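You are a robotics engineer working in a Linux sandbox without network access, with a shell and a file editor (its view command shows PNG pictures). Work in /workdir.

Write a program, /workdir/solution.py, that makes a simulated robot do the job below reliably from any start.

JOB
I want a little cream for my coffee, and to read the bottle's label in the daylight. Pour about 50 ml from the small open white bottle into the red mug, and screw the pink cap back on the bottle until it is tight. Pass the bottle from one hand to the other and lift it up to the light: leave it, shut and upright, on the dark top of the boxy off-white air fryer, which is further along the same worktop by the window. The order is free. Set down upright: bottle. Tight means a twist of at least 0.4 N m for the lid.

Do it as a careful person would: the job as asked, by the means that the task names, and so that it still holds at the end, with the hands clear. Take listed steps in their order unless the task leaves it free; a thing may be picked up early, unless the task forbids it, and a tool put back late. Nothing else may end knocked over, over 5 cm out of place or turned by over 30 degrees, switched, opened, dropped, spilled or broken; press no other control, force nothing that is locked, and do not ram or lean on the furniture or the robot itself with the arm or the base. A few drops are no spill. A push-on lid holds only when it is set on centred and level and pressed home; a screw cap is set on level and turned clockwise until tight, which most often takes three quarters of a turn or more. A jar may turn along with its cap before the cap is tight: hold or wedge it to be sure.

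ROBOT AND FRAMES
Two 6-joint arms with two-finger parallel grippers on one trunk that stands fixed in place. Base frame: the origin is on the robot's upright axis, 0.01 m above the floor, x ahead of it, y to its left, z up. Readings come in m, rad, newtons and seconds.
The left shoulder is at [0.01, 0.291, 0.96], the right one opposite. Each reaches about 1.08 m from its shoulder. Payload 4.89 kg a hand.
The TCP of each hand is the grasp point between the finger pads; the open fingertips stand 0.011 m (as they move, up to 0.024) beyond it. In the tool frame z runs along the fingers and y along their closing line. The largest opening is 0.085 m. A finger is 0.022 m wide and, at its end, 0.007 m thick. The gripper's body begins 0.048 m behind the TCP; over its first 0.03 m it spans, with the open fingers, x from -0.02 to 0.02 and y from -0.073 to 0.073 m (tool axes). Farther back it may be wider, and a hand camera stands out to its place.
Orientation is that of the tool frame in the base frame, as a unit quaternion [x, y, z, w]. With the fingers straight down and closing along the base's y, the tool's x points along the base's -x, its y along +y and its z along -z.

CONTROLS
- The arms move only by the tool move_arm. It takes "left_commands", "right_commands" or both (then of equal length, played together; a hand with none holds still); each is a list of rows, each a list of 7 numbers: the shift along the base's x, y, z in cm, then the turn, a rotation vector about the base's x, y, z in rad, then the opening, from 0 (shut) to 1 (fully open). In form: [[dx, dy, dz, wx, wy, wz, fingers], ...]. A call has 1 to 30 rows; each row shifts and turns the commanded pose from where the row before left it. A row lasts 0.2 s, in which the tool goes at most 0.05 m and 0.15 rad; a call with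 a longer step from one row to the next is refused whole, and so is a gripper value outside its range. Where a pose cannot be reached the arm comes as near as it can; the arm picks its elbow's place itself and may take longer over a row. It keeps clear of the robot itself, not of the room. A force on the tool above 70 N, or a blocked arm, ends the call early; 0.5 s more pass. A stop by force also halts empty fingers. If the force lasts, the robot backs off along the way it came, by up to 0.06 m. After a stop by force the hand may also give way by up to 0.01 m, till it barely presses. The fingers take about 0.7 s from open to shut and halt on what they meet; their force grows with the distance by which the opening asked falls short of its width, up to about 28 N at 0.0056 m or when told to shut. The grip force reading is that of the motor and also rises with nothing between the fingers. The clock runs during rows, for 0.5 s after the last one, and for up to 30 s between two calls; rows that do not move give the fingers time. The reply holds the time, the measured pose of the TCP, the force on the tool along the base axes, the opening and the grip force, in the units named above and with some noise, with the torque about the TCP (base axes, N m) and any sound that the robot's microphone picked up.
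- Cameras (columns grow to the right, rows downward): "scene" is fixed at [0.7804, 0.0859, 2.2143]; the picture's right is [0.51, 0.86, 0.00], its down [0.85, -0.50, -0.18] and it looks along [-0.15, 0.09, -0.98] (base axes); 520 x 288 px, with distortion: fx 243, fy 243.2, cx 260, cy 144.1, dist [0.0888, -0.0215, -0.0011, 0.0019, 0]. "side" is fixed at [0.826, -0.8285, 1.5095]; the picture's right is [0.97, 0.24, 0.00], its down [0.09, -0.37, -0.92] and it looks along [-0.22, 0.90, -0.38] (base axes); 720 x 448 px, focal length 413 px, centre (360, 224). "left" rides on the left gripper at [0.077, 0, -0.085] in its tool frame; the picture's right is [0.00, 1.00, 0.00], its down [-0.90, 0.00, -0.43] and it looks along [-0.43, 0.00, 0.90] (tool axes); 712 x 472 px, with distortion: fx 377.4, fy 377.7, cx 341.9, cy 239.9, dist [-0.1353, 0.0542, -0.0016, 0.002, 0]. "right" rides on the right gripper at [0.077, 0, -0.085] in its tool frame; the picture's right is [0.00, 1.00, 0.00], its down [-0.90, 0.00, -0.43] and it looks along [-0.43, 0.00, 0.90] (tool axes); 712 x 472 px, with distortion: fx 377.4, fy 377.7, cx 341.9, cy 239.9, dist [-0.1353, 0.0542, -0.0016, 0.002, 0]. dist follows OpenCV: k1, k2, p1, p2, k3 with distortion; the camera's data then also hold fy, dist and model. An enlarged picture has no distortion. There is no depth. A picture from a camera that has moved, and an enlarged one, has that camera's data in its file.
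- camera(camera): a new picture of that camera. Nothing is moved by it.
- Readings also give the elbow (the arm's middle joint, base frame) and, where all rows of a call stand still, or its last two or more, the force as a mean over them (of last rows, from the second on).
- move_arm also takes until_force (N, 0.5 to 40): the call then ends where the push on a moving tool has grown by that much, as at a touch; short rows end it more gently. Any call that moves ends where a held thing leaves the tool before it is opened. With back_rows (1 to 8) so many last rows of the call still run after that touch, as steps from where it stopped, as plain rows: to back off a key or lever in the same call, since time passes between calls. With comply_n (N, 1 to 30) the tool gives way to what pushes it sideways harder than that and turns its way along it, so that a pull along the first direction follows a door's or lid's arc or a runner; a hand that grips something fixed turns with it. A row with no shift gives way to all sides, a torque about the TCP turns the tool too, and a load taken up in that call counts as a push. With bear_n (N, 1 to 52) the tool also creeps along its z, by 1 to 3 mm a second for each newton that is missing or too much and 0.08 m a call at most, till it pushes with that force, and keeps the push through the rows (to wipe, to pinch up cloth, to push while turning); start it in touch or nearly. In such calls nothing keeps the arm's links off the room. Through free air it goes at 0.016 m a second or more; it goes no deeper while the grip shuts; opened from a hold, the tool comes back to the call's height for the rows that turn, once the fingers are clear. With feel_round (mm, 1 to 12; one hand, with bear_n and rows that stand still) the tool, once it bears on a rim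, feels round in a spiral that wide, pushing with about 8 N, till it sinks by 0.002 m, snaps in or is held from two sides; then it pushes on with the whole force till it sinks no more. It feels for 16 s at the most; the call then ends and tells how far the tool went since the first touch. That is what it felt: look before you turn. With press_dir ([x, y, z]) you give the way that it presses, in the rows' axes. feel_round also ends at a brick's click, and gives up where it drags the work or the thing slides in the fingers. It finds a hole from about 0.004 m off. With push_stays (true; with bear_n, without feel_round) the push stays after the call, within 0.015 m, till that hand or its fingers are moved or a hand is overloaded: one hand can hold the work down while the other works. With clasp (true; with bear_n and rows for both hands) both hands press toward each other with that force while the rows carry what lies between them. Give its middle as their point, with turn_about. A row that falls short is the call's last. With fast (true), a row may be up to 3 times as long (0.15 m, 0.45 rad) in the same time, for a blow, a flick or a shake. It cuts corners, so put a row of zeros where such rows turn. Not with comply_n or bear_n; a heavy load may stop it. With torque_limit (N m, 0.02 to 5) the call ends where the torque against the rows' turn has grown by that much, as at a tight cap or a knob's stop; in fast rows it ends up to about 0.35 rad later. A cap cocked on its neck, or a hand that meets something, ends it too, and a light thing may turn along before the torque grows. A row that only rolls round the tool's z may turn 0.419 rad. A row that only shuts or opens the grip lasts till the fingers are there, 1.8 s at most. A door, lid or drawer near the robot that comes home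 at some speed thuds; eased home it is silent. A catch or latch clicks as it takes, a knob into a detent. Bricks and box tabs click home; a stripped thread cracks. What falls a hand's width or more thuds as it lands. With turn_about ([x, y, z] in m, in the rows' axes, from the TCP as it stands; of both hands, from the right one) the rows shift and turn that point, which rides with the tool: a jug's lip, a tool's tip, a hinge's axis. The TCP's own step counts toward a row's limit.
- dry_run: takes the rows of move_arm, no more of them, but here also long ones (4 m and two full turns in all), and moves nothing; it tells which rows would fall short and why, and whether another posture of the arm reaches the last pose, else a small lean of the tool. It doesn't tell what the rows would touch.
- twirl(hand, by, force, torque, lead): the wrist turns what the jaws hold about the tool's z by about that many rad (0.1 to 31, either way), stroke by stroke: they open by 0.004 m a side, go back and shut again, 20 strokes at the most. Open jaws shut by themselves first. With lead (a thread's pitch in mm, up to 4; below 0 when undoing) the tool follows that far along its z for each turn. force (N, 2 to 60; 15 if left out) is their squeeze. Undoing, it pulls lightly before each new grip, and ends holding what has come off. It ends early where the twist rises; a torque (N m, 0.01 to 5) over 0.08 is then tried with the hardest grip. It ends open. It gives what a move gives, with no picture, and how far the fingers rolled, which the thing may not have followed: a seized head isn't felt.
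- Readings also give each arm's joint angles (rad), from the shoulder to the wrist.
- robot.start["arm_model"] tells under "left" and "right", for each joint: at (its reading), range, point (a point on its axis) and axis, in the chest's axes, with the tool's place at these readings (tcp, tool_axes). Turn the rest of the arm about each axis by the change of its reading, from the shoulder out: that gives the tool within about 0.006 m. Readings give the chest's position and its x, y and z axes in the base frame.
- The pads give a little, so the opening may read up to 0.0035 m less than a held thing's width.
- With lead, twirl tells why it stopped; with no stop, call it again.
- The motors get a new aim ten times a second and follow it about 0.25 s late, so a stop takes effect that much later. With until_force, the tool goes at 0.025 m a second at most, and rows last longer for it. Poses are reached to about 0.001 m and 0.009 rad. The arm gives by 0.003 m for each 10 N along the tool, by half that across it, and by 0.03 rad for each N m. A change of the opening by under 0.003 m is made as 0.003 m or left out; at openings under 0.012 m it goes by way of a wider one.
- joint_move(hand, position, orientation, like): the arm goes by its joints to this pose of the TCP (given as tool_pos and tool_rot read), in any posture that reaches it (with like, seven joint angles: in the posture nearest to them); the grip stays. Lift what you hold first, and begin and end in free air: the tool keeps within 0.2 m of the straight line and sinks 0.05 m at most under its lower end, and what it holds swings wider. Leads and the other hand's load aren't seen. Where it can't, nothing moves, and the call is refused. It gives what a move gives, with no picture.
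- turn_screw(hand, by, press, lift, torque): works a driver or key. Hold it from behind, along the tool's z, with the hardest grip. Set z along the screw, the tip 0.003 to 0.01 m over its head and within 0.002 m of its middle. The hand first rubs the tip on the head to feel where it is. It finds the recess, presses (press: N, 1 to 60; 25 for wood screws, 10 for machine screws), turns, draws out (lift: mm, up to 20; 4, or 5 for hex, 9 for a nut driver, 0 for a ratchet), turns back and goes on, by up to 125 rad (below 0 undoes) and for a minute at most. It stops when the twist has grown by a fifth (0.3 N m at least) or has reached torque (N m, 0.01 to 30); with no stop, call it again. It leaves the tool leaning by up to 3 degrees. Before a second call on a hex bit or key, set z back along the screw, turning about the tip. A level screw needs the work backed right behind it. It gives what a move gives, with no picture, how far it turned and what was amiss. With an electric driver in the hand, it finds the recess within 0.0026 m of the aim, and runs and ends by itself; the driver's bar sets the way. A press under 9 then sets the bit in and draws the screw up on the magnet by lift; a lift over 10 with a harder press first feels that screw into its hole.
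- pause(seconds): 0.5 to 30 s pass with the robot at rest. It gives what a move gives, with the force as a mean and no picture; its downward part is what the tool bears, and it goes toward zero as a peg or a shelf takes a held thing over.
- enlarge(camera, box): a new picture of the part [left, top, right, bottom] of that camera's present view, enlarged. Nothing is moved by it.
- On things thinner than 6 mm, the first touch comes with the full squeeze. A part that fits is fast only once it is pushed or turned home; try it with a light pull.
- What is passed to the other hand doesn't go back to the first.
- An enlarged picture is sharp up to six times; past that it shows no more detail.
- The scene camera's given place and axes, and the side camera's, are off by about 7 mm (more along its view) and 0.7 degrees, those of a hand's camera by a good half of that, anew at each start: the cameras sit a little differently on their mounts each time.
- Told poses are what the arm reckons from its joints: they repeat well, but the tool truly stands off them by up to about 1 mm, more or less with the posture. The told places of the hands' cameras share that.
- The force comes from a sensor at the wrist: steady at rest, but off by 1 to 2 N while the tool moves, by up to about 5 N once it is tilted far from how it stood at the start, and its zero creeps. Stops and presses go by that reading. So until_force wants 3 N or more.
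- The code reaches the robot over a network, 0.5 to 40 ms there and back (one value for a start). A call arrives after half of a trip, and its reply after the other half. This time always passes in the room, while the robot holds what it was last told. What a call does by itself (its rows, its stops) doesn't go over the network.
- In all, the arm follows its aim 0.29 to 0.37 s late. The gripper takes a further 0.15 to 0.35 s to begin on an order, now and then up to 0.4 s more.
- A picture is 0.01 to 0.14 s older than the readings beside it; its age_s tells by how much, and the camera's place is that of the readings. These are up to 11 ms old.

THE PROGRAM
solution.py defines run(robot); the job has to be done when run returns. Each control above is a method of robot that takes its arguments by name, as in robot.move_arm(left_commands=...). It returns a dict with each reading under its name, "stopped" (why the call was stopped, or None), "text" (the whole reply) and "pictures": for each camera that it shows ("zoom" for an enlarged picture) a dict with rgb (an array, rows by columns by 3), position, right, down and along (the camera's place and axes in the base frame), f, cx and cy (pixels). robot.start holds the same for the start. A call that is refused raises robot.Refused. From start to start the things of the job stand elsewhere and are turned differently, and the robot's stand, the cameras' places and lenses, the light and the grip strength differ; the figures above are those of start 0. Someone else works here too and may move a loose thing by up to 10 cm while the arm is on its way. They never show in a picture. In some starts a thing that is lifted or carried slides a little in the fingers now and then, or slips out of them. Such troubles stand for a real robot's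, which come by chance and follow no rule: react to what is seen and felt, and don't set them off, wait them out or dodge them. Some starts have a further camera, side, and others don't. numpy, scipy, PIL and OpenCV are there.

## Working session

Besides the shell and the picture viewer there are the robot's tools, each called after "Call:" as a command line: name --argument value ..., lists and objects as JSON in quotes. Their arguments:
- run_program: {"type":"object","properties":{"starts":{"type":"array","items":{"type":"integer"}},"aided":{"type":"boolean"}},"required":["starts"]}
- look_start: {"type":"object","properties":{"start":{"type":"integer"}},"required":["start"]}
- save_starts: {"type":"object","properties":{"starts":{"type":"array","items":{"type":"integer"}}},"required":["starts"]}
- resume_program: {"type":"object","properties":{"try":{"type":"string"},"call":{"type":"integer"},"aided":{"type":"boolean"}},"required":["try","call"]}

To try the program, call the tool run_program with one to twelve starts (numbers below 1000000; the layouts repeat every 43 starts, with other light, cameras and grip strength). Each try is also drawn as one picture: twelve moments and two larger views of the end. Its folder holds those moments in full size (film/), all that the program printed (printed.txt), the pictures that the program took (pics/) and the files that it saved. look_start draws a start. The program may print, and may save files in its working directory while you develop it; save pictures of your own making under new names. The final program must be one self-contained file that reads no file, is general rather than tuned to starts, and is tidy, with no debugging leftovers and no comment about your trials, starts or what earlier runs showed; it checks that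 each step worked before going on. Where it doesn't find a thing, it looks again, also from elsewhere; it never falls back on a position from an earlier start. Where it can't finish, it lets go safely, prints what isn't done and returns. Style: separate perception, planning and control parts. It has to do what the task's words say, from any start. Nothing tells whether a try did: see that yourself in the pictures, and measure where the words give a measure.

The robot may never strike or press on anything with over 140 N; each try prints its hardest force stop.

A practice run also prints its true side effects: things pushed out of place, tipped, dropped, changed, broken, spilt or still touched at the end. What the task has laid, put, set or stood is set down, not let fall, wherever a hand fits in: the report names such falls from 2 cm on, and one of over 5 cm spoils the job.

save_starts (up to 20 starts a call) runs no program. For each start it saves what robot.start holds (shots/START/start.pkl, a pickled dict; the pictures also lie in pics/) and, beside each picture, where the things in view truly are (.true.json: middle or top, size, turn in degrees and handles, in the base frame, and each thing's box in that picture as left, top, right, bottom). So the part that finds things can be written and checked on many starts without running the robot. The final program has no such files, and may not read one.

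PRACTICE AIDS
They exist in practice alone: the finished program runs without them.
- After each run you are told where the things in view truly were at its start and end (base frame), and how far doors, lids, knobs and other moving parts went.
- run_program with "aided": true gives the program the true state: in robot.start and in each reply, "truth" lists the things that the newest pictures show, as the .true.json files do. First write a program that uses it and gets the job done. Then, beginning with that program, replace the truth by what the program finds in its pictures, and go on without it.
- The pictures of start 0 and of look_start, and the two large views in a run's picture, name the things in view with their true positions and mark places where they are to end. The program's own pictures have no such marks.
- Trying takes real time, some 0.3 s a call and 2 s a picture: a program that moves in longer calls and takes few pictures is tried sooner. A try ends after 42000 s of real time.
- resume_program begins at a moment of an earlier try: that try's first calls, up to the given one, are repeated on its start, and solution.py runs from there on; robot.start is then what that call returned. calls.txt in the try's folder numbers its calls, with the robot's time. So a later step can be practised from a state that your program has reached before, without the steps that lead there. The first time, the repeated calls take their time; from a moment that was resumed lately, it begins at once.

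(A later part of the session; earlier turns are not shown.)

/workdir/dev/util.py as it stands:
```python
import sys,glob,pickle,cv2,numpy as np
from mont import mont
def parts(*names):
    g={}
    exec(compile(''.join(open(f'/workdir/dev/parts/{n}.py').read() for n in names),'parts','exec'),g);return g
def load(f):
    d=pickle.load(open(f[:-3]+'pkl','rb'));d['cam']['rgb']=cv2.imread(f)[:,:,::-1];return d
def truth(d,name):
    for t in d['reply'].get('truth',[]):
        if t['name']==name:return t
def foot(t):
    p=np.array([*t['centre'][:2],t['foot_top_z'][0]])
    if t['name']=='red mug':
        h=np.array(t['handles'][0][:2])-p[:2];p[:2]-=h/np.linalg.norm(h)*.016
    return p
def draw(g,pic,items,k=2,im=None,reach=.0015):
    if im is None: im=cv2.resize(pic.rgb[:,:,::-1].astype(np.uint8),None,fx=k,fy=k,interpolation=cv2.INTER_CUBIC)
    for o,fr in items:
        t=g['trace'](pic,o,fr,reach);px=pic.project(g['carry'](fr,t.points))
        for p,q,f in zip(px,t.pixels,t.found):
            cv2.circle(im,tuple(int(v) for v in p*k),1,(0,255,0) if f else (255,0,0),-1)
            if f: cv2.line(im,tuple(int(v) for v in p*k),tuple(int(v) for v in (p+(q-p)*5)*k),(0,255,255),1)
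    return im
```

```bash
cd /workdir && cat dev/parts/p3b.py
```

```text
BOTTLE_SPHERES = np.array([(0, 0, height, np.interp(height, *np.transpose(BOTTLE_PROFILE)))
                           for height in np.arange(0.031, 0.16, 0.02)])
HIGH_GRIP, GRIP_SPACING = 0.078, 0.037  # the first hand's height on the bottle; the second holds this much lower
TAKING_PITCH = 15 * DEG
HIGHEST_GRIP = 0.088  # above this the fingers would come onto the bottle's shoulder
CAP_BEYOND_TCP = 0.015  # the cap is held at the very tips of the fingers
SQUARE_CAP_HOLD = pose((0, 0, CAP_BEYOND_TCP + CAP_HEIGHT / 2), turn((0, np.pi, 0)))
CAP_GAP, FULL_GAP = 0.056, 0.085
CARRY_HEIGHT = 0.12
PASS_HEIGHT = 0.18
APPROACH_TILTS = np.array([0, 28, 55]) * DEG
UNMOVED = 0.009  # a thing that is seen this near to its known place has not been moved
PROFILES = {BOTTLE: BOTTLE_PROFILE, CAP: CAP_PROFILE, MUG: MUG_PROFILE}
SURROUNDS = {BOTTLE: BOTTLE_RADIUS + 0.02, CAP: CAP_RADIUS + 0.012, MUG: HANDLE_REACH + 0.015}
Grasp = namedtuple("Grasp", "tool gap")


def level_distance(points, place):
    return np.linalg.norm((points - place)[..., :2], axis=-1)


class Room:
    """What is known of the room, and how near to it some spheres come."""

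    def __init__(self):
        self.height, self.fryer = WORKTOP_HEIGHT, None
        self.things = dict.fromkeys((BOTTLE, CAP, MUG))  # the poses of those that stand on the worktop
        self.clutter = self.bare = np.zeros((0, 3))

    def furnish(self, frames, clutter, bare):
        """Take over a survey. The things are known by their shapes, so they don't count as clutter."""
        self.things, self.bare = {thing: frames[thing] for thing in self.things}, bare
        for thing, frame in self.things.items():
            clutter = clutter[level_distance(clutter, frame[:3, 3]) > SURROUNDS[thing]]
        self.clutter = clutter
        self.correct(frames)

    def correct(self, frames):
        """Take over better measured places for the things that have stayed where they were."""
        for thing, frame in self.things.items():
            if level_distance(frame[:3, 3], frames[thing][:3, 3]) < UNMOVED:
                self.things[thing] = pose(frames[thing][:3, 3], frame[:3, :3])
        self.height = self.fryer[2, 3] = frames[MUG][2, 3]

    def obstacles(self, spared=None):
        """A search tree of the points that are taken up, without the thing to be worked on."""
        points, ring = [self.clutter], heading(np.arange(0, 360, 15) * DEG)
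        for thing, frame in self.things.items():
            if thing is not spared:
                heights, radii = np.transpose(PROFILES[thing])
                points += [carry(frame, ring * np.interp(height, heights, radii) + height * UP)
                           for height in np.linspace(0, heights[-1], 12)]
        if spared is not MUG:
            points += [carry(self.things[MUG], HANDLE_LINE + (0.004, side, 0.004)) for side in (-0.005, 0.005)]
        return cKDTree(np.vstack(points))

    def clearance(self, spheres):
        """Each sphere's distance from the worktop's level, the robot's mast, the fryer and the wall cupboards."""
        centres = spheres[:, :3]
        distances = [centres[:, 2] - self.height, level_distance(centres, 0.0) - 0.08]
        if self.fryer is not None:
            local = carry(inverse(self.fryer), centres)
            depth, width = FRYER_BODY
            for low, high in (((-depth, -width, 0), (depth, width, FRYER_HEIGHT)),
                              ((-depth - 0.06, -0.08, 0), (0, 0.08, FRYER_HEIGHT - 0.04)),
                              ((-0.06, -2, HEADROOM), (1, 2, 2))):
                distances.append(np.linalg.norm(local - np.clip(local, low, high), axis=1))
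        return np.min(distances, axis=0) - spheres[:, 3]


class Pour:
    """The bottle's poses while it tilts toward an azimuth, with the hand's fingers along another."""

    def __init__(self, azimuth, hand_azimuth):
        self.toward, self.hand_azimuth = heading(azimuth), hand_azimuth

    def tool(self, mug, held, tilt, high=False):
        """The lip is over the mug's middle, and as low as the rim allows; or the whole bottle is above the rim."""
        axes = turn(tilt * np.cross(UP, self.toward)) @ upright(held, np.zeros(3), self.hand_azimuth)[:3, :3]
        heights = np.linspace(0, BOTTLE_HEIGHT, 160)
        under = np.cos(tilt) * self.toward - np.sin(tilt) * UP
        underside = np.outer(heights, axes[:, 2]) + np.outer(np.interp(heights, *np.transpose(BOTTLE_PROFILE)), under)
        lip = underside[-1]
        below = np.interp(level_distance(underside, lip) * (not high),
                          (MUG_RADIUS + 0.002, MUG_RADIUS + 0.008, HANDLE_REACH, HANDLE_REACH + 0.02),
                          (MUG_HEIGHT, HANDLE_HEIGHT, HANDLE_HEIGHT, CAP_HEIGHT + 0.01))
        rise = np.max(below + lip[2] - underside[:, 2]) + (0.02 if high else 0.008)
        return pose(mug[:3, 3] + rise * UP - lip, axes) @ inverse(held)


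def upright(held, place, azimuth):
    """The pose of a held bottle standing at a place, turned so that the fingers point along an azimuth."""
    return pose(place, turn((azimuth - azimuth_of(inverse(held)[:3, 2])) * UP))


def side_grasp(bottle, height, azimuth, pitch):
    return pose(carry(bottle, height * UP), swing(UP, bottle[:3, 2]) @ pointing(azimuth, pitch))


def stand_off(grasp, share=1.0):
    """A pose on the sloping way by which a hand comes to a standing bottle, and leaves it."""
    return shifted(grasp, share * (0.09 * UP - 0.06 * heading(azimuth_of(grasp[:3, 2]))))


def from_above(place, azimuth):
    return pose(place, pointing(azimuth, np.pi / 2, np.pi))


def on_neck(tool, held, bottle, height):
    """The tool pose, rolled as it is, that has the held cap's lower edge at a height on the bottle's axis."""
    cap = tool @ held
    return pose(carry(bottle, height * UP), swing(cap[:3, 2], bottle[:3, 2]) @ cap[:3, :3]) @ inverse(held)


def screwing(tool, axis, angle, shift=np.zeros(3)):
    """The poses by which a tool turns clockwise about a frame's z while it is shifted."""
    shares = np.linspace(0, 1, int(abs(angle) / 0.14) + 2)[1:]
    return [shifted(axis @ pose(axes=turn(-share * angle * UP)) @ inverse(axis) @ tool, share * shift)
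            for share in shares]


def cheapest(options):
    """The best plan of (penalty, plan, function giving its further cost) entries; None if all are impossible."""
    best, least = None, np.inf
    for penalty, plan, cost in sorted(options, key=lambda option: option[0]):
        if penalty >= least:
            break
        total = penalty + cost(plan)
        if total < least:
            best, least = plan, total
    return best


class Planner:
    """Chooses the poses of one arm."""

    def __init__(self, arm, room):
        self.arm, self.room = arm, room
        self.side = np.sign(arm.base[1])

    def rest(self, posture):
        """A pose in free air near the robot."""
        place = np.array([0.46, 0.30 * self.side, self.room.height + 0.36])
        if posture == DOWNWARD:
            return from_above(place - (0.06, 0, 0), 0.0)
        return pose(place - (0, 0.06 * self.side, 0.04), pointing(-25 * DEG * self.side, 30 * DEG))

    def parked(self, posture):
        """The resting pose swung outward, which lets the other arm reach across."""
        shoulder = pose(self.arm.base)
        return shoulder @ pose(axes=turn(75 * DEG * self.side * UP)) @ inverse(shoulder) @ self.rest(posture)

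    def turnover(self, posture):
        """For each posture a pose from which a short swing of one wrist joint leads to the other's."""
        ahead, inward = heading(30 * DEG * self.side), heading(-60 * DEG * self.side)
        wrist = self.arm.base + 0.38 * ahead + self.arm.offset * inward
        wrist[2] = self.room.height + 0.44
        fingers, camera = np.cos(0.5) * inward - posture * np.sin(0.5) * unit(ahead + UP), unit(UP - ahead)
        return pose(wrist + self.arm.hand * fingers, np.column_stack([camera, np.cross(fingers, camera), fingers]))

    def bearing(self, place):
        return azimuth_of(place - self.arm.base)

    def cost(self, way, posture, gap=FULL_GAP, held=None, obstacles=None):
        """How hard and how tight the straight moves between some poses are; infinite if they can't be made."""
        tools = way[:1] + [tool for start, end in zip(way, way[1:]) for tool in between(start, end, 0.04, 0.25)]
        strain, crowding, before = 0.0, 0.0, None
        for tool in tools:
            angles, joints = self.arm.solve(tool, posture)
            if angles is None or (before is not None and np.abs(angles - before).max() > 1.2):
                return np.inf
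            spheres = np.vstack([placed(tool, hand_spheres(gap)), link_spheres(joints)])
            if held is not None:
                spheres = np.vstack([spheres, placed(tool @ held, BOTTLE_SPHERES)])
            clearance = self.room.clearance(spheres)
            if clearance.min() < 0:
                return np.inf
            tight = 10 * np.sum(ramp(clearance, 0.025, -0.025) ** 3)
            if obstacles is not None:
                gaps = obstacles.query(spheres[:, :3], distance_upper_bound=0.08)[0] - spheres[:, 3]
                tight += 10 * np.sum(ramp(gaps, 0.025, -0.025) ** 3)
            strain, crowding, before = max(strain, self.arm.strain(angles)), max(crowding, tight), angles
        return strain + crowding

    def view(self, target, distance, azimuth, elevation, roll):
        """A pose from which the camera sees a target about as asked."""
        return cheapest((abs(aside) + 5 * abs(farther), view_pose(target, distance + farther, azimuth + aside, elevation, roll),
                         lambda tool: self.cost([tool], DOWNWARD))
                        for aside in np.arange(-60, 61, 10) * DEG for farther in (-0.05, 0.0, 0.08))

    def bottle_grasps(self, bottle, obstacles):
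        """Options for a side grasp of the standing bottle; the flatter it is, the more its camera sees when pouring."""
        def cost(grasp):
            way = [self.rest(SIDEWAYS), shifted(grasp.tool, CARRY_HEIGHT * UP), stand_off(grasp.tool), grasp.tool]
            return self.cost(way[::-1], SIDEWAYS, grasp.gap, obstacles=obstacles)

        ahead = self.bearing(bottle[:3, 3]) + 0.2 * self.side
        return [(0.1 * abs(aside) + steep + narrow,
                 Grasp(side_grasp(bottle, HIGH_GRIP, ahead + aside, pitch * DEG), gap), cost)
                for aside in np.arange(-70, 71, 5) * DEG for pitch, steep in ((8, 0.0), (14, 0.8), (20, 3.0))
                for gap, narrow in ((0.080, 0.0), (0.068, 0.5))]

    def bottle_grasp(self, bottle):
        return cheapest(self.bottle_grasps(bottle, self.room.obstacles(BOTTLE)))

    def handy_place(self):
        """A bare place on the worktop from which this hand can best pick the bottle up."""
        obstacles, places = self.room.obstacles(BOTTLE), []
        for place in self.room.bare[np.argsort(level_distance(self.room.bare, self.arm.base))]:
            if all(level_distance(place, other) > 0.025 for other in places) and obstacles.query(place)[0] > 0.045:
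                places.append(place)
        grasp = cheapest(option for place in places[:12] for option in self.bottle_grasps(pose(place), obstacles))
        return None if grasp is None else np.append(grasp.tool[:2, 3], self.room.height)

    def pour(self, tool, held):
        """A way of pouring in which the hand is beside and above the bottle, so that its camera sees into the mug."""
        mug, obstacles = self.room.things[MUG], self.room.obstacles(MUG)

        def cost(pour):
            way = [tool] + [pour.tool(mug, held, tilt, high=True) for tilt in APPROACH_TILTS]
            way += [pour.tool(mug, held, tilt * DEG) for tilt in (62, 80, 98)]
            return self.cost(way, SIDEWAYS, 2 * BOTTLE_RADIUS, held, obstacles)

        bearing = self.bearing(mug[:3, 3])
        return cheapest((0.4 * abs(aside + np.sign(skew) * 0.3), Pour(bearing + aside - skew, bearing + aside), cost)
                        for aside in np.arange(-70, 71, 10) * DEG for skew in (55 * DEG, -55 * DEG))

    def glances(self, held, place):
        """Poses in which the camera sees a place on the worktop past the held bottle."""
        for distance, aside in (0.30, 30), (0.30, -30), (0.22, 35), (0.22, -35), (0.40, 25), (0.40, -25):
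            foot = place + PASS_HEIGHT * UP - distance * heading(self.bearing(place))
            tool = upright(held, foot, self.bearing(place) + aside * DEG) @ inverse(held)
            if np.isfinite(self.cost([tool], SIDEWAYS, held=held)):
                yield tool

    def waiting(self, held):
        """A pose in which the bottle is held upright, out of the other arm's way."""
        foot = np.array([0.50, 0.24 * self.side, self.room.height + PASS_HEIGHT])
        return upright(held, foot, -25 * DEG * self.side) @ inverse(held)

    def meeting(self, held, taker):
        """The bottle's pose for the pass and for capping, with the hands well apart on either side of it."""
        def cost(bottle):
            give, take = bottle @ inverse(held), taker.take(bottle, held)
            above = from_above(bottle[:3, 3] + (BOTTLE_HEIGHT + 0.05) * UP, 0.0)
            return (self.cost([give, backed(give, 0.11)], SIDEWAYS) + taker.cost([backed(take, 0.11), take], SIDEWAYS)
                    + self.cost([above], DOWNWARD))

        places = [np.array([x, y, self.room.height + PASS_HEIGHT]) for x in (0.58, 0.54, 0.50, 0.46) for y in (-0.06, 0.0, 0.06)]
        return cheapest((3 * level_distance(place, (0.58, 0, 0)), upright(held, place, -65 * DEG * self.side), cost)
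                        for place in places)

    def take(self, bottle, held):
        """The grasp with which this hand takes the bottle over, below the other hand."""
        other = bottle @ inverse(held)
        height = inverse(held)[2, 3] - GRIP_SPACING
        return side_grasp(bottle, height, azimuth_of(other[:3, 2]) - 130 * DEG * self.side, TAKING_PITCH)

    def cap_grasp(self, cap):
        """A grasp of the lying cap with the fingertips just clear of the worktop, slanted only if need be."""
        obstacles = self.room.obstacles(CAP)

        def grasp(aside, slant):
            pads = cap[:3, 3] + (0.004 + 0.005 * np.cos(slant) + 0.011 * np.sin(slant)) * UP
            return backed(pose(pads, pointing(self.bearing(pads) + aside, np.pi / 2 - slant, np.pi)), CAP_BEYOND_TCP)

        def cost(tool):
            return self.cost([self.rest(DOWNWARD), *self.over(tool), tool], DOWNWARD, CAP_GAP, obstacles=obstacles)

        return cheapest((0.2 * abs(aside) + 6 * slant, grasp(aside, slant), cost)
                        for aside in np.arange(-90, 91, 15) * DEG for slant in np.array([0, 15, 30]) * DEG)

    def over(self, tool):
        """The two poses by which the hand comes down to a grasp from above."""
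        return [shifted(tool, 0.13 * UP - 0.08 * heading(self.bearing(tool[:3, 3]))), shifted(tool, 0.05 * UP)]

    def carry_to(self, tool, held, place, azimuth, clear):
        """The way on which a held bottle rises clear, goes over a place and comes to stand on it."""
        standing = upright(held, place, azimuth) @ inverse(held)
        over = shifted(standing, clear * UP)
        return [tool, shifted(tool, max(0.0, over[2, 3] - tool[2, 3]) * UP), over, standing]

    def onto_fryer(self, tool, held):
        """The way to the fryer's top, as near to its middle as the arm manages with ease."""
        def cost(way):
            return self.cost(way + [stand_off(way[-1])], SIDEWAYS)

        places = [(40 * np.hypot(x, y), carry(self.room.fryer, (x, y, FRYER_HEIGHT)))
                  for x in (-0.005, -0.035, -0.07) for y in (-0.04, 0.0, 0.04)]
        return cheapest((penalty + 0.2 * abs(aside), self.carry_to(tool, held, place, self.bearing(place) + aside, 0.05), cost)
                        for penalty, place in places for aside in np.arange(-45, 46, 15) * DEG)



    def reaches_fryer(self):
        held = inverse(side_grasp(pose(), HIGH_GRIP - GRIP_SPACING, 0.0, TAKING_PITCH))
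        return self.onto_fryer(self.waiting(held), held) is not None

    def onto_worktop(self, tool, held, place):
        """The way to a free place on the worktop."""
        obstacles = self.room.obstacles()

        def cost(way):
            return self.cost(way + [stand_off(way[-1])], SIDEWAYS, obstacles=obstacles)

        return cheapest((0.2 * abs(aside), self.carry_to(tool, held, place, self.bearing(place) + aside, CARRY_HEIGHT), cost)
                        for aside in np.arange(-60, 61, 10) * DEG)
```

```bash
cd /workdir && cat dev/parts/p4a.py dev/parts/p4b.py
```

```text
# ======================================================================================
# Control: the hands, and the steps of the job
# ======================================================================================

SEEN = 0.5  # the least quality of a sighting that is believed
BRISK = {"step": 0.045, "angle": 0.145}  # the pace of an empty hand, in m and rad a row
TOUCH = 3.0  # the rise of the force, in N, that tells of a touch
Step = namedtuple("Step", "name do")


class Trouble(Exception):
    """A step did not work."""


class Slipped(Trouble):
    """What a hand held has slid too far in its fingers, or out of them."""

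    def __init__(self, hand):
        super().__init__(f"the {hand.side} hand's load slipped")
        self.hand = hand


class Hand:
    """One hand: its readings, its moves and its camera."""

    def __init__(self, robot, readings, side, room):
        self.robot, self.readings, self.side = robot, readings, side
        self.plan = Planner(Arm(robot.start, side), room)
        self.opening = 1.0
        self.mount_error = np.zeros(6)
        self.held = None  # the pose of what it holds, in the tool's frame

    def reading(self, name):
        return np.array(self.readings[f"{self.side}_{name}"], float)

    @property
    def tool(self):
        return pose(self.reading("tool_pos"), Rotation.from_quat(self.reading("tool_rot")).as_matrix())

    @property
    def load(self):
        return self.tool @ self.held

    @property
    def posture(self):
        return DOWNWARD if self.reading("joint angles")[5] > 0 else SIDEWAYS

    @property
    def roll(self):
        """The last joint's angle, counted clockwise as seen from behind the hand."""
        return self.plan.arm.sense * self.reading("joint angles")[6]

    def grips(self, radius):
        return self.opening == 0 and -0.006 < self.reading("finger_gap") - 2 * radius < 0.003

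    def call(self, control, **arguments):
        """Use a control and keep its readings; gives the reason if it was stopped."""
        try:
            reply = getattr(self.robot, control)(**arguments)
        except self.robot.Refused as refusal:
            raise Trouble(f"the robot refused a {control} call: {refusal}") from None
        self.readings.update(reply)
        return reply.get("stopped")

    def play(self, tools, **options):
        """Go to each pose in one row; gives the reason if that was stopped."""
        steps = [difference(start, end) for start, end in zip([self.tool, *tools], tools)]
        rows = [[*(100 * shift).tolist(), *rotvec.tolist(), self.opening] for shift, rotvec in steps]
        for first in range(0, len(rows), 30):
            stopped = self.call("move_arm", **{f"{self.side}_commands": rows[first:first + 30]}, **options)
            if stopped:
                return stopped
        return None

    def go(self, *way, step=0.035, angle=0.12):
        """Go through free air along straight lines, and make sure of having arrived with the load."""
        tools, gap = [self.tool], self.reading("finger_gap")
        for end in way:
            tools += between(tools[-1], end, step, angle)
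        stopped = self.play(tools[1:])
        if self.held is not None and self.reading("finger_gap") < gap - 0.004:
            raise Slipped(self)
        shift, rotvec = difference(self.tool, way[-1])
        if stopped or np.linalg.norm(shift) > 0.006 or np.linalg.norm(rotvec) > 0.05:
            raise Trouble(f"the {self.side} hand did not arrive: {stopped or 'the pose is out of its reach'}")

    def lower_until_touch(self, end):
        """Go down slowly toward a pose; False if nothing bears against the hand on the way."""
        free = self.reading("force")[2]
        for _ in range(12):
            stopped = self.play(between(self.tool, end, 0.001, 0.02), until_force=TOUCH + 1)
            if self.reading("force")[2] - free > TOUCH:
                return True
            if not stopped:
                break
        return False

    def shut(self):
        self.opening = 0.0
        self.play([self.tool] * 2)

    def open(self, gap=FULL_GAP):
        self.opening, self.held = gap / FULL_GAP, None
        for _ in range(3):
            self.play([self.tool] * 2)
            if self.reading("finger_gap") > gap - 0.005:
                return
        raise Trouble(f"the {self.side} hand did not open")

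    def wait(self, seconds):
        self.call("pause", seconds=seconds)

    def rest(self, posture=None):
        """Go to the resting pose, if asked in the wrist's other posture."""
        plan, present = self.plan, self.posture
        if posture not in (None, present):
            self.go(plan.rest(present), plan.turnover(present), **BRISK)
            tool = plan.turnover(posture)
            stopped = self.call("joint_move", hand=self.side, position=tool[:3, 3].tolist(),
                                orientation=Rotation.from_matrix(tool[:3, :3]).as_quat().tolist(),
                                like=plan.arm.solve(tool, posture)[0].tolist())
            if stopped or self.posture != posture:
                raise Trouble(f"the {self.side} wrist did not turn over")
        self.go(plan.rest(self.posture))

    def park(self):
        self.go(self.plan.parked(self.posture))

    def withdraw(self):
        """Leave whatever is between the open fingers, and go to rest."""
        self.go(stand_off(self.tool) if self.posture == SIDEWAYS else shifted(self.tool, 0.08 * UP), step=0.02)
        self.rest()

    def look(self):
        self.call("camera", camera=self.side)
        return Picture(self.readings["pictures"][self.side]).mounted(self.mount_error)

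    def look_closer(self, picture, point, radius):
        """An enlarged picture of the surroundings of a point."""
        middle, half = picture.project(point), radius * picture.scale_at(point)
        low = np.clip(middle - half, 0, picture.size - 60)
        high = np.clip(middle + half, low + 60, picture.size)
        self.call("enlarge", camera=self.side, box=[int(edge) for edge in (*low, *high)])
        return Picture(self.readings["pictures"]["zoom"]).mounted(self.mount_error)

    def views(self, target, distance, azimuth, directions):
        """Pictures of a target from each (aside, elevation, roll) in degrees that the arm can manage."""
        for aside, elevation, roll in np.multiply(directions, DEG):
            tool = self.plan.view(target, distance, azimuth + aside, elevation, roll)
            if tool is not None:
                if self.posture != DOWNWARD or self.plan.cost([self.tool, tool], DOWNWARD) > 5:
                    self.rest(DOWNWARD)
                self.go(tool, **BRISK)
                yield self.look()




class Scout:
    """Finds the things, and keeps what is known of the room up to date."""

    def __init__(self, room, hand):
        self.room, self.hand = room, hand
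        self.sightings = []  # all that the surveying hand's calibration rests on

    def locate_fryer(self, hand):
        """Look round for the fryer. A faint sighting is believed once it recurs at the same place."""
        room, faint = self.room, []
        for bearing in np.array([15, 0, -25, -40, 50, 30]) * DEG:
            if bearing < 0:
                self.hand.park()
            lookout = 0.82 * heading(bearing) + (room.height + 0.22) * UP
            for picture in hand.views(lookout, 0.55, bearing, [(-8, 38, 180)]):
                frame, quality = find_fryer(picture, room.height)
                if quality < SEEN:
                    continue
                if quality > 1.5 * SEEN or any(level_distance(place, frame[:3, 3]) < 0.03 for place in faint):
                    room.fryer = pose(frame[:3, 3], turn(azimuth_of(frame[:3, 0]) * UP))
                    hand.rest()
                    return
                faint.append(frame[:3, 3])
        raise Trouble("the air fryer was not found")

    def survey(self):
        """Find the things on the worktop, measure its height and the camera's mount, and map the clutter."""
        room, hand = self.room, self.hand
        known = [frame[:3, 3] for frame in room.things.values() if frame is not None]
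        lookouts = [0.76 * heading(bearing * DEG) + room.height * UP for bearing in (-14, -55, 15, -35, -14, -70)]
        for lookout in known[:1] + lookouts:
            for overview in hand.views(lookout + 0.05 * UP, 0.56, azimuth_of(lookout) + 6 * DEG, [(0, 54, 180)]):
                glimpses = self.spot([overview], 0.8 * SEEN)
                if glimpses and self.survey_closely(overview, [sighting.frame[:3, 3] for *_, sighting in glimpses]):
                    return
        raise Trouble("the things were not all found standing on the worktop")

    def spot(self, pictures, quality):
        sightings = [(picture, thing, find_anywhere(picture, thing, self.room.height))
                     for picture in pictures for thing in self.room.things]
        return [entry for entry in sightings if entry[2].quality > quality]

    def survey_closely(self, overview, places):
        room, hand = self.room, self.hand
        middle = (np.min(places, axis=0) + np.max(places, axis=0)) / 2
        pictures = list(hand.views(middle + 0.05 * UP, 0.38, azimuth_of(middle) + 10 * DEG,
                                   [(-20, 50, 260), (0, 32, 180), (25, 70, 100)]))
        sightings = [entry for entry in self.sightings if entry[1] not in room.things] + self.spot(pictures, SEEN)
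        error, frames = calibrate(sightings, room.height)
        if len(pictures) < 2 or not all(thing in frames for thing in room.things):
            return False
        self.sightings, hand.mount_error = sightings, error
        pictures = [picture.mounted(error) for picture in (overview, *pictures)]
        frames[MUG] = turned_by_handle(pictures, frames[MUG])
        room.furnish(frames, *map_worktop(pictures, np.append(middle[:2], frames[MUG][2, 3])))
        return True

    def confirm(self, hand, thing):
        """Whether a thing is still in its place; if so, the close view also improves the calibration."""
        picture, known = hand.look(), self.room.things[thing]
        if hand is not self.hand:
            return self.align(hand, picture, thing, known)
        sighting = find_near(picture, thing, known, 0.012)
        if sighting.quality < SEEN or level_distance(sighting.frame[:3, 3], known[:3, 3]) > UNMOVED:
            return False
        sightings = self.sightings + [(picture, thing, sighting)]
        error, frames = calibrate(sightings, self.room.height)
        if frames:
            self.sightings, hand.mount_error = sightings, error
            self.room.correct(frames)
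        return bool(frames)

    @staticmethod
    def align(hand, picture, thing, known):
        """Whether a hand sees a thing at a known pose; a camera that is not calibrated yet is set by it."""
        sighting = find_near(picture, thing, known, 0.02, leeway=0.005)
        if sighting.quality > SEEN and not hand.mount_error.any():
            hand.mount_error = align_camera(picture, thing, sighting.frame, known)
        return sighting.quality > SEEN

    def track(self, picture, thing, reach, quality):
        """Follow a thing within a reach of its known place; False if it is not seen there."""
        known = self.room.things[thing]
        sighting = find_near(picture, thing, known, reach)
        if sighting.quality > quality:
            self.room.things[thing] = pose((*sighting.frame[:2, 3], self.room.height), known[:3, :3])
        return sighting.quality > quality

    def seek_mug(self, hand):
        """Find the mug again with the hand that holds the bottle."""
        for tool in hand.plan.glances(hand.held, self.room.things[MUG][:3, 3]):
            hand.go(tool)
            picture = hand.look()
            if self.track(picture, MUG, 0.15, 1.2 * SEEN):
                self.room.things[MUG] = turned_by_handle([picture], self.room.things[MUG])
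                return
        raise Trouble("the mug was not found again")


class Carrier:
    """Picks the bottle up, watches how it is held, passes it on and sets it down."""

    def __init__(self, scout, hand, free):
        self.scout, self.room = scout, scout.room
        self.hand, self.free = hand, free  # the first has the bottle, or is to pick it up
        self.outline = BOTTLE
        self.home = None  # the place where the bottle last stood
        self.gap = FULL_GAP  # the opening for which there is room at that place

    def hold(self):
        """See to it that the bottle is in the hand and clear of the worktop."""
        hand, room = self.hand, self.room
        for _ in range(6):
            if hand.held is not None:
                return
            grasp = hand.plan.bottle_grasp(room.things[BOTTLE])
            if grasp is None:
                raise Trouble("the bottle is out of reach")
            self.gap, hand.opening = grasp.gap, grasp.gap / FULL_GAP
            self.make_way()
            hand.rest(SIDEWAYS)
            hand.go(stand_off(grasp.tool, 1.5), stand_off(grasp.tool))
            if not (self.close_in(inverse(room.things[BOTTLE]) @ grasp.tool) and self.lift_off()):
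                self.start_over()
        raise Trouble("the bottle could not be picked up")

    def make_way(self):
        """The things stand on the surveying hand's side, so the other one has to reach across."""
        if self.free is self.scout.hand:
            self.free.park()

    def start_over(self):
        self.hand.withdraw()
        self.scout.survey()

    def close_in(self, grip):
        """Bring the open fingers round the bottle in stages; False if it is not where it was."""
        hand, things = self.hand, self.room.things
        if not self.scout.confirm(hand, BOTTLE):
            return False
        for share in 0.6, 0.0:
            hand.go(stand_off(things[BOTTLE] @ grip, share), step=0.015)
            if not self.scout.track(hand.look(), BOTTLE, 0.012, 0.8 * SEEN):
                return False
        return np.linalg.norm(difference(hand.tool, things[BOTTLE] @ grip)[0]) < 0.005

    def lift_off(self):
        """Grip the bottle and raise it by stages; if it slips, let it go again where it stood."""
        hand, grasp = self.hand, self.hand.tool
        bottle = self.room.things.pop(BOTTLE)
        hand.shut()
        hand.held, self.home = inverse(grasp) @ bottle, bottle[:3, 3]
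        try:
            for height in 0.012, 0.03, 0.06, CARRY_HEIGHT:
                hand.go(shifted(grasp, height * UP), step=0.012)
                self.check(margin=0.005)
        except Slipped:
            self.put_back()
        return hand.held is not None

    def measure(self, picture, outline=None):
        """See how the bottle sits in the fingers; False unless the picture shows it up to its collar."""
        hand = self.hand
        sighting = find_held(picture, outline or self.outline, hand.tool, hand.held)
        collar = carry(hand.tool @ sighting.frame, COLLAR_HEIGHT * UP)
        seen = sighting.quality > 0.8 * SEEN and picture.shows(picture.project(collar))
        if seen:
            hand.held = sighting.frame
        return seen

    def show_to(self, watcher):
        """Have the free hand see how the bottle sits."""
        middle = carry(self.hand.load, BOTTLE_HEIGHT / 2 * UP)
        directions = [(-aside * watcher.plan.side, elevation, 180) for aside, elevation in ((15, 20), (25, 10))]
        for picture in watcher.views(middle, 0.48, watcher.plan.bearing(middle), directions):
            if self.measure(watcher.look_closer(picture, middle, 0.12)):
                return

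    def check(self, margin=0.0):
        """Make sure that the fingers are still well on the bottle's straight part; gives the picture."""
        picture = self.hand.look()
        self.measure(picture)
        grip = inverse(self.hand.held)
        if not (self.hand.grips(BOTTLE_RADIUS) and grip[2, 3] < HIGHEST_GRIP - margin and -0.5 < grip[2, 2] < 0.04):
            raise Slipped(self.hand)
        return picture

    def put_back(self, place=None):
        """Stand the bottle on the worktop, at its last place unless another is given."""
        hand, place = self.hand, self.home if place is None else place
        hand.wait(1.0)
        if hand.reading("finger_gap") < NECK_RADIUS:
            hand.open(self.gap)
        else:
            self.measure(hand.look())
            if level_distance(hand.tool[:3, 3], place) > 0.02:
                self.make_way()
                self.bring(hand.plan.onto_worktop(hand.tool, hand.held, place))
            self.set_down(place, self.gap)
        self.room.things[BOTTLE] = pose(place)

    def bring(self, way):
        """Carry the bottle until it is over the way's end; gives the place under it."""
        if way is None:
            raise Trouble("the place for the bottle is out of reach")
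        place = (way[-1] @ self.hand.held)[:3, 3]
        self.hand.go(*way[1:-1], step=0.025)
        self.measure(self.hand.look())
        return place

    def set_down(self, place, gap):
        """Lower the bottle upright onto the place under it, and let go once that bears it."""
        hand = self.hand
        standing = upright(hand.held, place, azimuth_of(hand.tool[:3, 2])) @ inverse(hand.held)
        drop = hand.load[2, 3] - place[2]
        if drop > 0.002:
            hand.go(shifted(standing, min(drop, 0.022) * UP), step=0.012, angle=0.05)
            if not hand.lower_until_touch(shifted(standing, -0.015 * UP)):
                raise Trouble("nothing was felt under the bottle")
        hand.open(gap)

    def relay(self):
        """Stand the bottle where the other hand can pick it up."""
        place = self.free.plan.handy_place()
        if place is None:
            raise Trouble("no place on the worktop is in reach of both hands")
        self.put_back(place)
        self.hand.go(stand_off(self.hand.tool), step=0.015)
        stands = self.scout.track(self.hand.look(), BOTTLE, 0.012, SEEN)
        self.hand.rest()
        if not stands:
            self.scout.survey()
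        self.hand, self.free = self.free, self.hand

    def pass_over(self):
        """Hand the bottle over in the air; the giver lets go only when the taker has it."""
        giver, taker = self.hand, self.free
        taker.opening = 1.0
        self.stand_aside()
        taker.rest(SIDEWAYS)
        self.present()
        for _ in range(3):
            taker.go(backed(taker.plan.take(giver.load, giver.held), 0.11))
            self.check()
            try:
                taker.go(taker.plan.take(giver.load, giver.held), step=0.015)
                taker.shut()
                if taker.grips(BOTTLE_RADIUS):
                    self.measure(giver.look())
                    taker.held, self.hand, self.free = inverse(taker.tool) @ giver.load, taker, giver
            finally:
                self.free.open()
                self.free.go(backed(self.free.tool, 0.11), step=0.02)
            if self.hand is taker:
                self.measure(giver.look())
                giver.rest()
                return
        raise Trouble("the other hand did not get hold of the bottle")

    def present(self):
        """Hold the bottle upright where the free hand can work on it."""
        hand = self.hand
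        meeting = hand.plan.meeting(hand.held, self.free.plan)
        if meeting is None:
            raise Trouble("the hands cannot meet")
        hand.go(shifted(hand.tool, max(0.0, meeting[2, 3] - hand.load[2, 3]) * UP), meeting @ inverse(hand.held),
                step=0.025)

    def stand_aside(self):
        self.hand.go(self.hand.plan.waiting(self.hand.held), step=0.025)

    def stand_on_fryer(self):
        hand, watcher = self.hand, self.free
        self.check()
        place = self.bring(hand.plan.onto_fryer(hand.tool, hand.held))
        self.show_to(watcher)
        self.set_down(place, FULL_GAP)
        hand.go(stand_off(hand.tool), backed(stand_off(hand.tool), 0.05), step=0.015)
        stands = any(find_near(eye.look(), self.outline, pose(place), 0.03, leeway=0.005).quality > SEEN
                     for eye in (hand, watcher))
        watcher.rest()
        hand.rest()
        if not stands:
            raise Trouble("the bottle is not seen standing on the air fryer")
```

```bash
cd /workdir && cat dev/parts/p4c.py; cat dev/dbg.py dev/ed.py dev/t_relay.py
```

```text
class Pouring:
    """Pours from the held bottle while the hand's camera watches the level in the mug."""

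    WANTED, TOLERANCE = 50.0, 4.0  # ml
    YIELD = 8.0 / DEG  # the millilitres that run out of the bottle per radian of further tilt
    FIRST_TILT, LAST_TILT, CUT_OFF = 62 * DEG, 98 * DEG, 14 * DEG

    def __init__(self, carrier):
        self.carrier, self.scout, self.hand = carrier, carrier.scout, carrier.hand
        self.way, self.tilt, self.poured = None, self.FIRST_TILT, 0.0

    def run(self):
        hand = self.hand
        for _ in range(5):
            self.way = hand.plan.pour(hand.tool, hand.held)
            if self.way is None:
                raise Trouble("the mug is out of reach")
            hand.go(*(self.tool(tilt, high=True) for tilt in APPROACH_TILTS), step=0.025)
            try:
                done = self.scout.track(self.carrier.check(), MUG, 0.03, SEEN) and self.dose()
            finally:
                hand.go(*(self.tool(tilt, high=True) for tilt in APPROACH_TILTS[::-1]), step=0.025)
            if done:
                return
            self.scout.seek_mug(hand)
        raise Trouble("the mug could not be kept in sight")

    def tool(self, tilt, high=False):
        return self.way.tool(self.scout.room.things[MUG], self.hand.held, tilt, high)

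    def observe(self, tilt, pace):
        """Go to a tilt and let the cream run; gives whether the mug is in its place, and the level if it is seen."""
        self.hand.go(self.tool(tilt), step=0.015, angle=pace)
        self.hand.wait(1.0)
        picture = self.carrier.check()
        return self.scout.track(picture, MUG, 0.004, 0.4 * SEEN), gauge_cream(picture, self.scout.room.things[MUG])

    def dose(self):
        """Pour, cut the stream off, measure the calm level and top it up; False if the mug has gone."""
        for _ in range(5):
            if not self.trickle():
                return False
            levels = [self.observe(self.tilt - self.CUT_OFF, 0.12)[1] for _ in range(3)]
            self.poured = np.median([level for level in levels if level is not None] or [self.poured])
            if self.poured > self.WANTED - self.TOLERANCE:
                return True
        raise Trouble("the level in the mug could not be made out")

    def trickle(self):
        """Tilt on by ever smaller steps, until the cream that is still under way will make up the rest.

        While the level is not seen, it is reckoned on from the tilt.
        """
        self.hand.go(self.tool(max(self.tilt - self.CUT_OFF, self.FIRST_TILT)), step=0.015)
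        seen, gain, step = self.poured, 0.0, 0.0
        while self.poured + 0.5 * gain < self.WANTED - 0.5:
            self.tilt += step
            if self.tilt > self.LAST_TILT:
                raise Trouble("the bottle gives no more cream")
            in_place, level = self.observe(self.tilt, 0.02)
            if not in_place:
                return False
            if level is None or level < seen - 10:
                step = 0.5 * DEG
                self.poured += self.YIELD * step
            else:
                gain, seen, self.poured = max(0.0, level - self.poured), level, level
                longest = np.interp(self.tilt / DEG, (62, 76), (3.5, 1.2)) * DEG
                step = np.clip(0.3 * (self.WANTED - self.poured - gain) / self.YIELD, 0.15 * DEG, longest) if level > 2 else longest
        return True


class Capping:
    """Fetches the cap with the free hand and screws it onto the bottle in the other."""

    HOVER = BOTTLE_HEIGHT + 0.03  # the height of the cap's lower edge while it is aimed
    FIRST_ROLL, LAST_ROLL = -2.6, 2.65  # the stroke of the wrist
    TIGHT = 0.6  # N m, with a margin over what is asked
    PUSH, GIVE = 6.0, 0.0002  # the push on the cap in N, and how far the hand yields to each newton more

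    def __init__(self, carrier, hand):
        self.carrier, self.scout, self.room, self.hand = carrier, carrier.scout, carrier.room, hand
        self.grasp = None  # the pose in which the cap was picked up
        self.on_bottle = False

    @property
    def holder(self):
        return self.carrier.hand

    @property
    def height(self):
        """The height of the held cap's lower edge on the bottle."""
        return (inverse(self.holder.load) @ self.hand.load)[2, 3]

    def tool(self, height):
        return on_neck(self.hand.tool, self.hand.held, self.holder.load, height)

    def run(self):
        for _ in range(8):
            try:
                if (self.hand.held is not None or self.fetch()) and self.aim() and self.screw_on():
                    return self.let_go()
            except Slipped as slip:
                if slip.hand is self.holder:
                    self.hand.withdraw()
                    raise
                self.leave()
        raise Trouble("the cap did not go onto the bottle")

    def leave(self):
        """Open the fingers; from now on the cap is to be sought where it was picked up."""
        self.hand.open(CAP_GAP)
        self.room.things[CAP] = pose((*self.grasp[:2, 3], self.room.height))
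        self.hand.withdraw()

    def fetch(self):
        """Pick the cap up; False if it is not where it was."""
        hand, things = self.hand, self.room.things
        self.carrier.stand_aside()
        grasp = hand.plan.cap_grasp(things[CAP])
        if grasp is None:
            raise Trouble("the cap is out of reach")
        grip, hand.opening = inverse(things[CAP]) @ grasp, CAP_GAP / FULL_GAP
        hand.rest(DOWNWARD)
        hand.go(hand.plan.over(grasp)[0])
        if not self.close_in(grip):
            hand.go(*hand.plan.over(grasp)[::-1])
            self.scout.survey()
            return False
        self.grasp = hand.tool
        hand.shut()
        hand.held = inverse(self.grasp) @ pose(things.pop(CAP)[:3, 3], turn(azimuth_of(-self.grasp[:3, 0]) * UP))
        if not hand.grips(CAP_RADIUS):
            raise Slipped(hand)
        for tool in hand.plan.over(self.grasp)[::-1]:
            hand.go(tool, step=0.012)
        hand.rest()
        return True

    def close_in(self, grip):
        hand, things = self.hand, self.room.things
        if not self.scout.confirm(hand, CAP):
            return False
        hand.go(hand.plan.over(things[CAP] @ grip)[1])
        if not self.scout.track(hand.look(), CAP, 0.012, SEEN):
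            return False
        hand.go(things[CAP] @ grip, step=0.008)
        return self.scout.track(hand.look(), CAP, 0.004, 0.8 * SEEN)

    def aim(self):
        """Hold the cap over the mouth and measure both from three sides, winding the wrist back meanwhile."""
        hand, holder = self.hand, self.holder
        self.carrier.present()
        hand.go(self.tool(self.HOVER + 0.03))
        self.carrier.measure(hand.look())
        self.carrier.present()
        hand.go(self.tool(self.HOVER))
        picture, shots = hand.look(), []
        rolls = self.FIRST_ROLL + np.array([0, 0.5, 1]) * np.pi
        for roll in rolls if hand.roll < rolls[1] else rolls[::-1]:
            hand.go(*screwing(hand.tool, holder.load, roll - hand.roll), **BRISK)
            shots.append(hand.look_closer(picture, carry(holder.load, (self.HOVER - 0.015) * UP), 0.048))
        bottle, error = find_neck(shots, holder.load)
        cap = find_held_cap(shots[-1].mounted(error), hand.tool, hand.held)
        if min(cap.quality, bottle.quality) < 0.8 * SEEN:
            return False
        hand.held, holder.held = cap.frame, inverse(holder.tool) @ bottle.frame
        return True

    def screw_on(self):
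        """Set the cap on the neck and turn it tight; if it does not go on straight, take it off again."""
        hand = self.hand
        hand.go(self.tool(BOTTLE_HEIGHT + 0.005), step=0.008)
        free = hand.reading("force"), hand.reading("torque")
        if hand.lower_until_touch(self.tool(CAP_RESTING - 0.012)) and self.height < CAP_RESTING + 0.0035:
            self.on_bottle = True
            turned = self.tighten(*free)
            if turned > np.pi / 2:
                return True
            hand.play(screwing(hand.tool, hand.load, -turned - 0.3))
            self.on_bottle = False
        hand.go(self.tool(self.HOVER), step=0.005)
        return False

    def tighten(self, free_force, free_torque):
        """Turn under a light push until the twist tells that the cap is tight; gives the angle turned."""
        hand, turned, stopped = self.hand, 0.0, None
        while turned < 6 * np.pi:
            twist = (hand.reading("torque") - free_torque) @ hand.load[:3, 2]
            if twist > self.TIGHT:
                return turned
            if stopped or hand.roll > self.LAST_ROLL or not self.held_squarely():
                self.grip_anew()
            surplus = hand.reading("force") - free_force - self.PUSH * UP
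            angle = 0.27 if twist < 0.15 else 0.07
            stopped = hand.play(screwing(hand.tool, hand.load, angle, np.clip(self.GIVE * surplus, -0.001, 0.001)))
            turned += angle
        raise Trouble("the cap turns without getting tight")

    def square_grasp(self):
        return on_neck(self.hand.tool, SQUARE_CAP_HOLD, self.holder.load, (CAP_RESTING + CAP_HOME) / 2)

    def held_squarely(self):
        shift, rotvec = difference(self.hand.tool, self.square_grasp())
        return self.hand.grips(CAP_RADIUS) and np.linalg.norm(shift) < 0.006 and np.linalg.norm(rotvec) < 8 * DEG

    def grip_anew(self):
        """Leave the cap on the neck, wind the wrist back, look, and take the cap squarely from above."""
        hand, holder = self.hand, self.holder
        hand.open(CAP_GAP)
        above = backed(self.square_grasp(), 0.03)
        hand.go(above, *screwing(above, holder.load, self.FIRST_ROLL - hand.roll), **BRISK)
        self.carrier.measure(hand.look(), SHUT_BOTTLE)
        hand.go(self.square_grasp(), step=0.008)
        hand.shut()
        if not hand.grips(CAP_RADIUS):
            raise Trouble("the cap is no longer on the neck")
        hand.held = SQUARE_CAP_HOLD

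    def let_go(self):
        """Release the cap, and see that the bottle looks shut."""
        hand, holder = self.hand, self.holder
        hand.open(CAP_GAP)
        hand.go(shifted(hand.tool, 0.06 * UP), step=0.015)
        picture = hand.look()
        hand.rest()
        shut, bare = (find_held(picture, outline, holder.tool, holder.held) for outline in (SHUT_BOTTLE, BOTTLE))
        if bare.quality > shut.quality:
            raise Trouble("the cap has not stayed on the bottle")
        self.carrier.outline = SHUT_BOTTLE
        self.carrier.measure(picture)

    def put_away(self):
        """Free the hand: leave the cap on the neck, or lay it where it was picked up."""
        hand = self.hand
        if hand.held is not None and not self.on_bottle:
            hand.withdraw()
            self.carrier.stand_aside()
            hand.go(*hand.plan.over(self.grasp), shifted(self.grasp, 0.015 * UP))
            hand.lower_until_touch(shifted(self.grasp, -0.003 * UP))
        self.leave()


class Job:
    """The order of the steps. The right hand is on the mug's side, the left one on the fryer's."""

    def __init__(self, robot):
        readings, room = dict(robot.start), Room()
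        self.right, self.left = (Hand(robot, readings, side, room) for side in ("right", "left"))
        self.scout = Scout(room, self.right)
        self.carrier = Carrier(self.scout, self.right, self.left)
        self.pouring, self.capping = Pouring(self.carrier), Capping(self.carrier, self.right)
        self.steps = [Step("pouring the cream", self.pouring.run),
                      Step("passing the bottle to the other hand", self.carrier.pass_over),
                      Step("screwing the cap on", self.capping.run),
                      Step("standing the bottle on the air fryer", self.carrier.stand_on_fryer)]

    def work(self):
        self.right.rest()
        self.scout.locate_fryer(self.left)
        self.scout.survey()
        if not self.left.plan.reaches_fryer():
            self.pass_the_other_way()
        for _ in range(5):
            try:
                while self.steps:
                    self.carrier.hold()
                    self.steps[0].do()
                    del self.steps[0]
                return
            except Slipped:
                self.carrier.put_back()
                self.carrier.start_over()
        raise Trouble("the bottle keeps slipping")

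    def pass_the_other_way(self):
        """Let the left hand pick the bottle up after the pour, so that the pass ends in the right one."""
        pour, hand_over, shut, stand = self.steps
        self.steps = [pour, Step("moving the bottle along the worktop", self.carrier.relay), shut, hand_over, stand]

    def let_go_safely(self):
        """Set down what the hands hold, and draw them back. The bottle is never let go in the air."""
        carrier = self.carrier
        if carrier.free.opening == 0:
            attempt(self.capping.put_away)
        attempt(carrier.free.withdraw)
        for set_down in carrier.put_back, carrier.stand_on_fryer:
            if carrier.hand.held is not None:
                attempt(set_down)
        attempt(carrier.hand.withdraw)


def attempt(action):
    try:
        action()
    except Trouble as trouble:
        print(f"While letting go, {trouble}.")


def run(robot):
    job = Job(robot)
    try:
        job.work()
        print(f"Done: about {job.pouring.poured:.0f} ml are in the mug, and the shut bottle stands on the air fryer.")
    except Trouble as trouble:
        print(f"Stopped because {trouble}. Not done: {', '.join(step.name for step in job.steps)}.")
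        job.let_go_safely()

# ---- development logging (not part of the final program)
import pickle as _pk, time as _tm, traceback as _tb
_S={'n':0,'t':0,'truth':{},'call':0}
def LOG(*a):
    with open('log.txt','a') as f: print(f"[{_S['call']}|{_S['t']:.1f}]",*a,file=f)
def _f(x):
    if isinstance(x,Sighting): return f"q={x.quality:.2f} {_f(x.frame)}"
    if isinstance(x,np.ndarray) and x.shape==(4,4): return f"{np.round(x[:3,3]*1000,1).tolist()} z{np.round(x[:3,2],3).tolist()}"
    if isinstance(x,np.ndarray): return str(np.round(x,4).tolist()) if x.size<12 else str(x.shape)
    if isinstance(x,float): return f"{x:.4f}"
    if isinstance(x,(tuple,list)): return '('+', '.join(_f(v) for v in x[:6])+')'
    if isinstance(x,dict): return _f(list(x.values()))
    if callable(x): return getattr(x,'__name__','')[:-8]
    return x.side if isinstance(x,Hand) else '' if isinstance(x,(Picture,Job)) else str(x)
def _wrap(fn,name,enter=False):
    def w(*a,**k):
        if enter: LOG('>>',name)
        try: r=fn(*a,**k)
        except Trouble as e: LOG('!!',name,e);raise
        if _S.get('mute'):
            if name=='find_near':_S['q']=round(r.quality,2)
        elif not enter or r is not None: LOG(name,*[_f(v) for v in a if callable(v)],'->',_f(r))
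        return r
    return w
for _n in list(globals()):
    if _n.startswith(('find_','gauge_')) and _n!='find_anywhere' or _n=='calibrate': globals()[_n]=_wrap(globals()[_n],_n)
for _c in [v for k,v in list(globals().items()) if k in ('Job','Pouring','Capping','Scout','Carrier')]:
    for _n,_v in list(vars(_c).items()):
        if callable(_v) and not isinstance(_v,staticmethod) and not _n.startswith('_') and _n not in('check','measure','tool','track','spot','observe','hold','square_grasp','held_squarely','make_way'): setattr(_c,_n,_wrap(_v,_n,True))
_call=Hand.call;_H=[]
def _lc(self,control,**a):
    if self not in _H:_H.append(self)
    _S['call']+=1;r=_call(self,control,**a);R=self.readings;_S['t']=R['time_s']
    if r: LOG('STOP',self.side,control,r)
    if control in('camera','enlarge'):
        k='zoom' if control=='enlarge' else a['camera'];pc=R['pictures'][k];n=f"x{_S['call']:03d}_{a['camera']}{'Z'*(k=='zoom')}"
        cv2.imwrite(n+'.png',np.asarray(pc['rgb'])[:,:,::-1])
        _pk.dump(dict(cam={k:v for k,v in pc.items() if k!='rgb'},reply={k:v for k,v in R.items() if k not in('pictures','arm_model')},error=self.mount_error,held=self.held,tool=self.tool,room=dict(height=self.plan.room.height,fryer=self.plan.room.fryer,**{k.__name__[:-8]:v for k,v in self.plan.room.things.items()}),helds={h.side:h.held for h in _H}),open(n+'.pkl','wb'))
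    for t in R.get('truth',[]):
        if t['name'] in('cream bottle','lid','red mug') and control in('camera','enlarge','pause') and not(_S.get('mute') and t['name']=='cream bottle'):
            v=(t['centre'],t['tilt'])
            if _S['truth'].get(t['name'])!=v: _S['truth'][t['name']]=v;LOG('   T',t['name'],*v)
    import sys as _sy
    fr=_sy._getframe();names=[]
    while fr: names.append(fr.f_code.co_name);fr=fr.f_back
    if {'tighten','lower_until_touch','shut','open'}&set(names):
        LOG('   F',self.side,control,np.round(np.array(R[self.side+'_tool_pos'])*1000,1).tolist(),'R',R['right_force'],R['right_torque'][2],R['right_finger_gap'],'L',R['left_force'],R['left_torque'][2],R['left_finger_gap'],'roll',round(self.roll,2))
    if control not in('camera','enlarge'):
        for l in R.get('text','').splitlines():
            if any(w in l.lower() for w in('sound','heard','thud','click','crack','short','micro')): LOG('TEXT',l[:200])
    return r
Hand.call=_lc
_obs=Pouring.observe
def _o(self,tilt,pace):
    _S['mute']=1
    try: r=_obs(self,tilt,pace)
    finally: _S['mute']=0
    LOG('OBS',round(tilt/DEG,1),r[0],None if r[1] is None else round(r[1],1),'q',_S.get('q'),'grip',round(inverse(self.hand.held)[2,3]*1000,1));return r
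Pouring.observe=_o
def sub(f,a,b):
    f=f if '/' in f else f'/workdir/dev/parts/{f}.py'
    s=open(f).read(); assert s.count(a)==1,(f,s.count(a),a); open(f,'w').write(s.replace(a,b))
def span(f,a,b,new):
    """replace from start of a up to start of b (None = end)"""
    f=f if '/' in f else f'/workdir/dev/parts/{f}.py'
    s=open(f).read(); assert s.count(a)==1,(f,s.count(a),a); i=s.index(a); j=len(s) if b is None else s.index(b,i+1); open(f,'w').write(s[:i]+new+s[j:])
from util import *
import time
g=parts('p1','p2a','p2b','p3a','p3b');globals().update({k:v for k,v in g.items() if not k.startswith('__')})
S=pickle.load(open('shots/0/start.pkl','rb'))
oc=g['cheapest']
def ch(o):
    o=list(o);b=oc(o)
    for p,pl,c in o:
        if pl is b: ch.c=round(c(pl),2)
    return b
g['cheapest']=ch
run='runs/013_start436'
D=[load(f) for f in sorted(glob.glob(run+'/x*.png')) if 'lol' not in f];T={}
for d in D+[load(f) for f in glob.glob(run+'/x*lol?.png')]:
    for t in d['reply']['truth']:T[t['name']]=t
e,F=pickle.load(open(run+'/cal.pk','rb'));room=Room();F=dict(zip((BOTTLE,MUG,CAP),F.values()))
t=T['air fryer'];room.fryer=pose(foot(t),turn(UP*(t['yaw']+90)*DEG))
PP=[Picture(d['cam']).mounted(e) for d in D];F[MUG]=turned_by_handle(PP,F[MUG]);room.furnish(F,*map_worktop(PP,(F[BOTTLE][:3,3]+F[MUG][:3,3])/2))
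R,L=Planner(Arm(S,'right'),room),Planner(Arm(S,'left'),room);az=lambda T:round(azimuth_of(T[:3,2])/DEG)
G,gap=R.bottle_grasp(F[BOTTLE]);held=inverse(G)@room.things.pop(BOTTLE);t0=time.time()
print(L.reaches_fryer());p=L.handy_place();print(p,ch.c,time.time()-t0,carry(inverse(room.fryer),p))
G2=L.bottle_grasp(pose(p));print(az(G2.tool),G2.gap,L.arm.solve(G2.tool,-1)[0])
w=R.onto_worktop(R.waiting(held),held,p);print(az(w[-1]),ch.c)
for po in(1,-1):print(R.parked(po)[:3,3],R.cost([R.rest(po),R.parked(po)],po))
print({k:carry(inverse(room.fryer),t['centre']).round(2).tolist() for k,t in T.items()})
```

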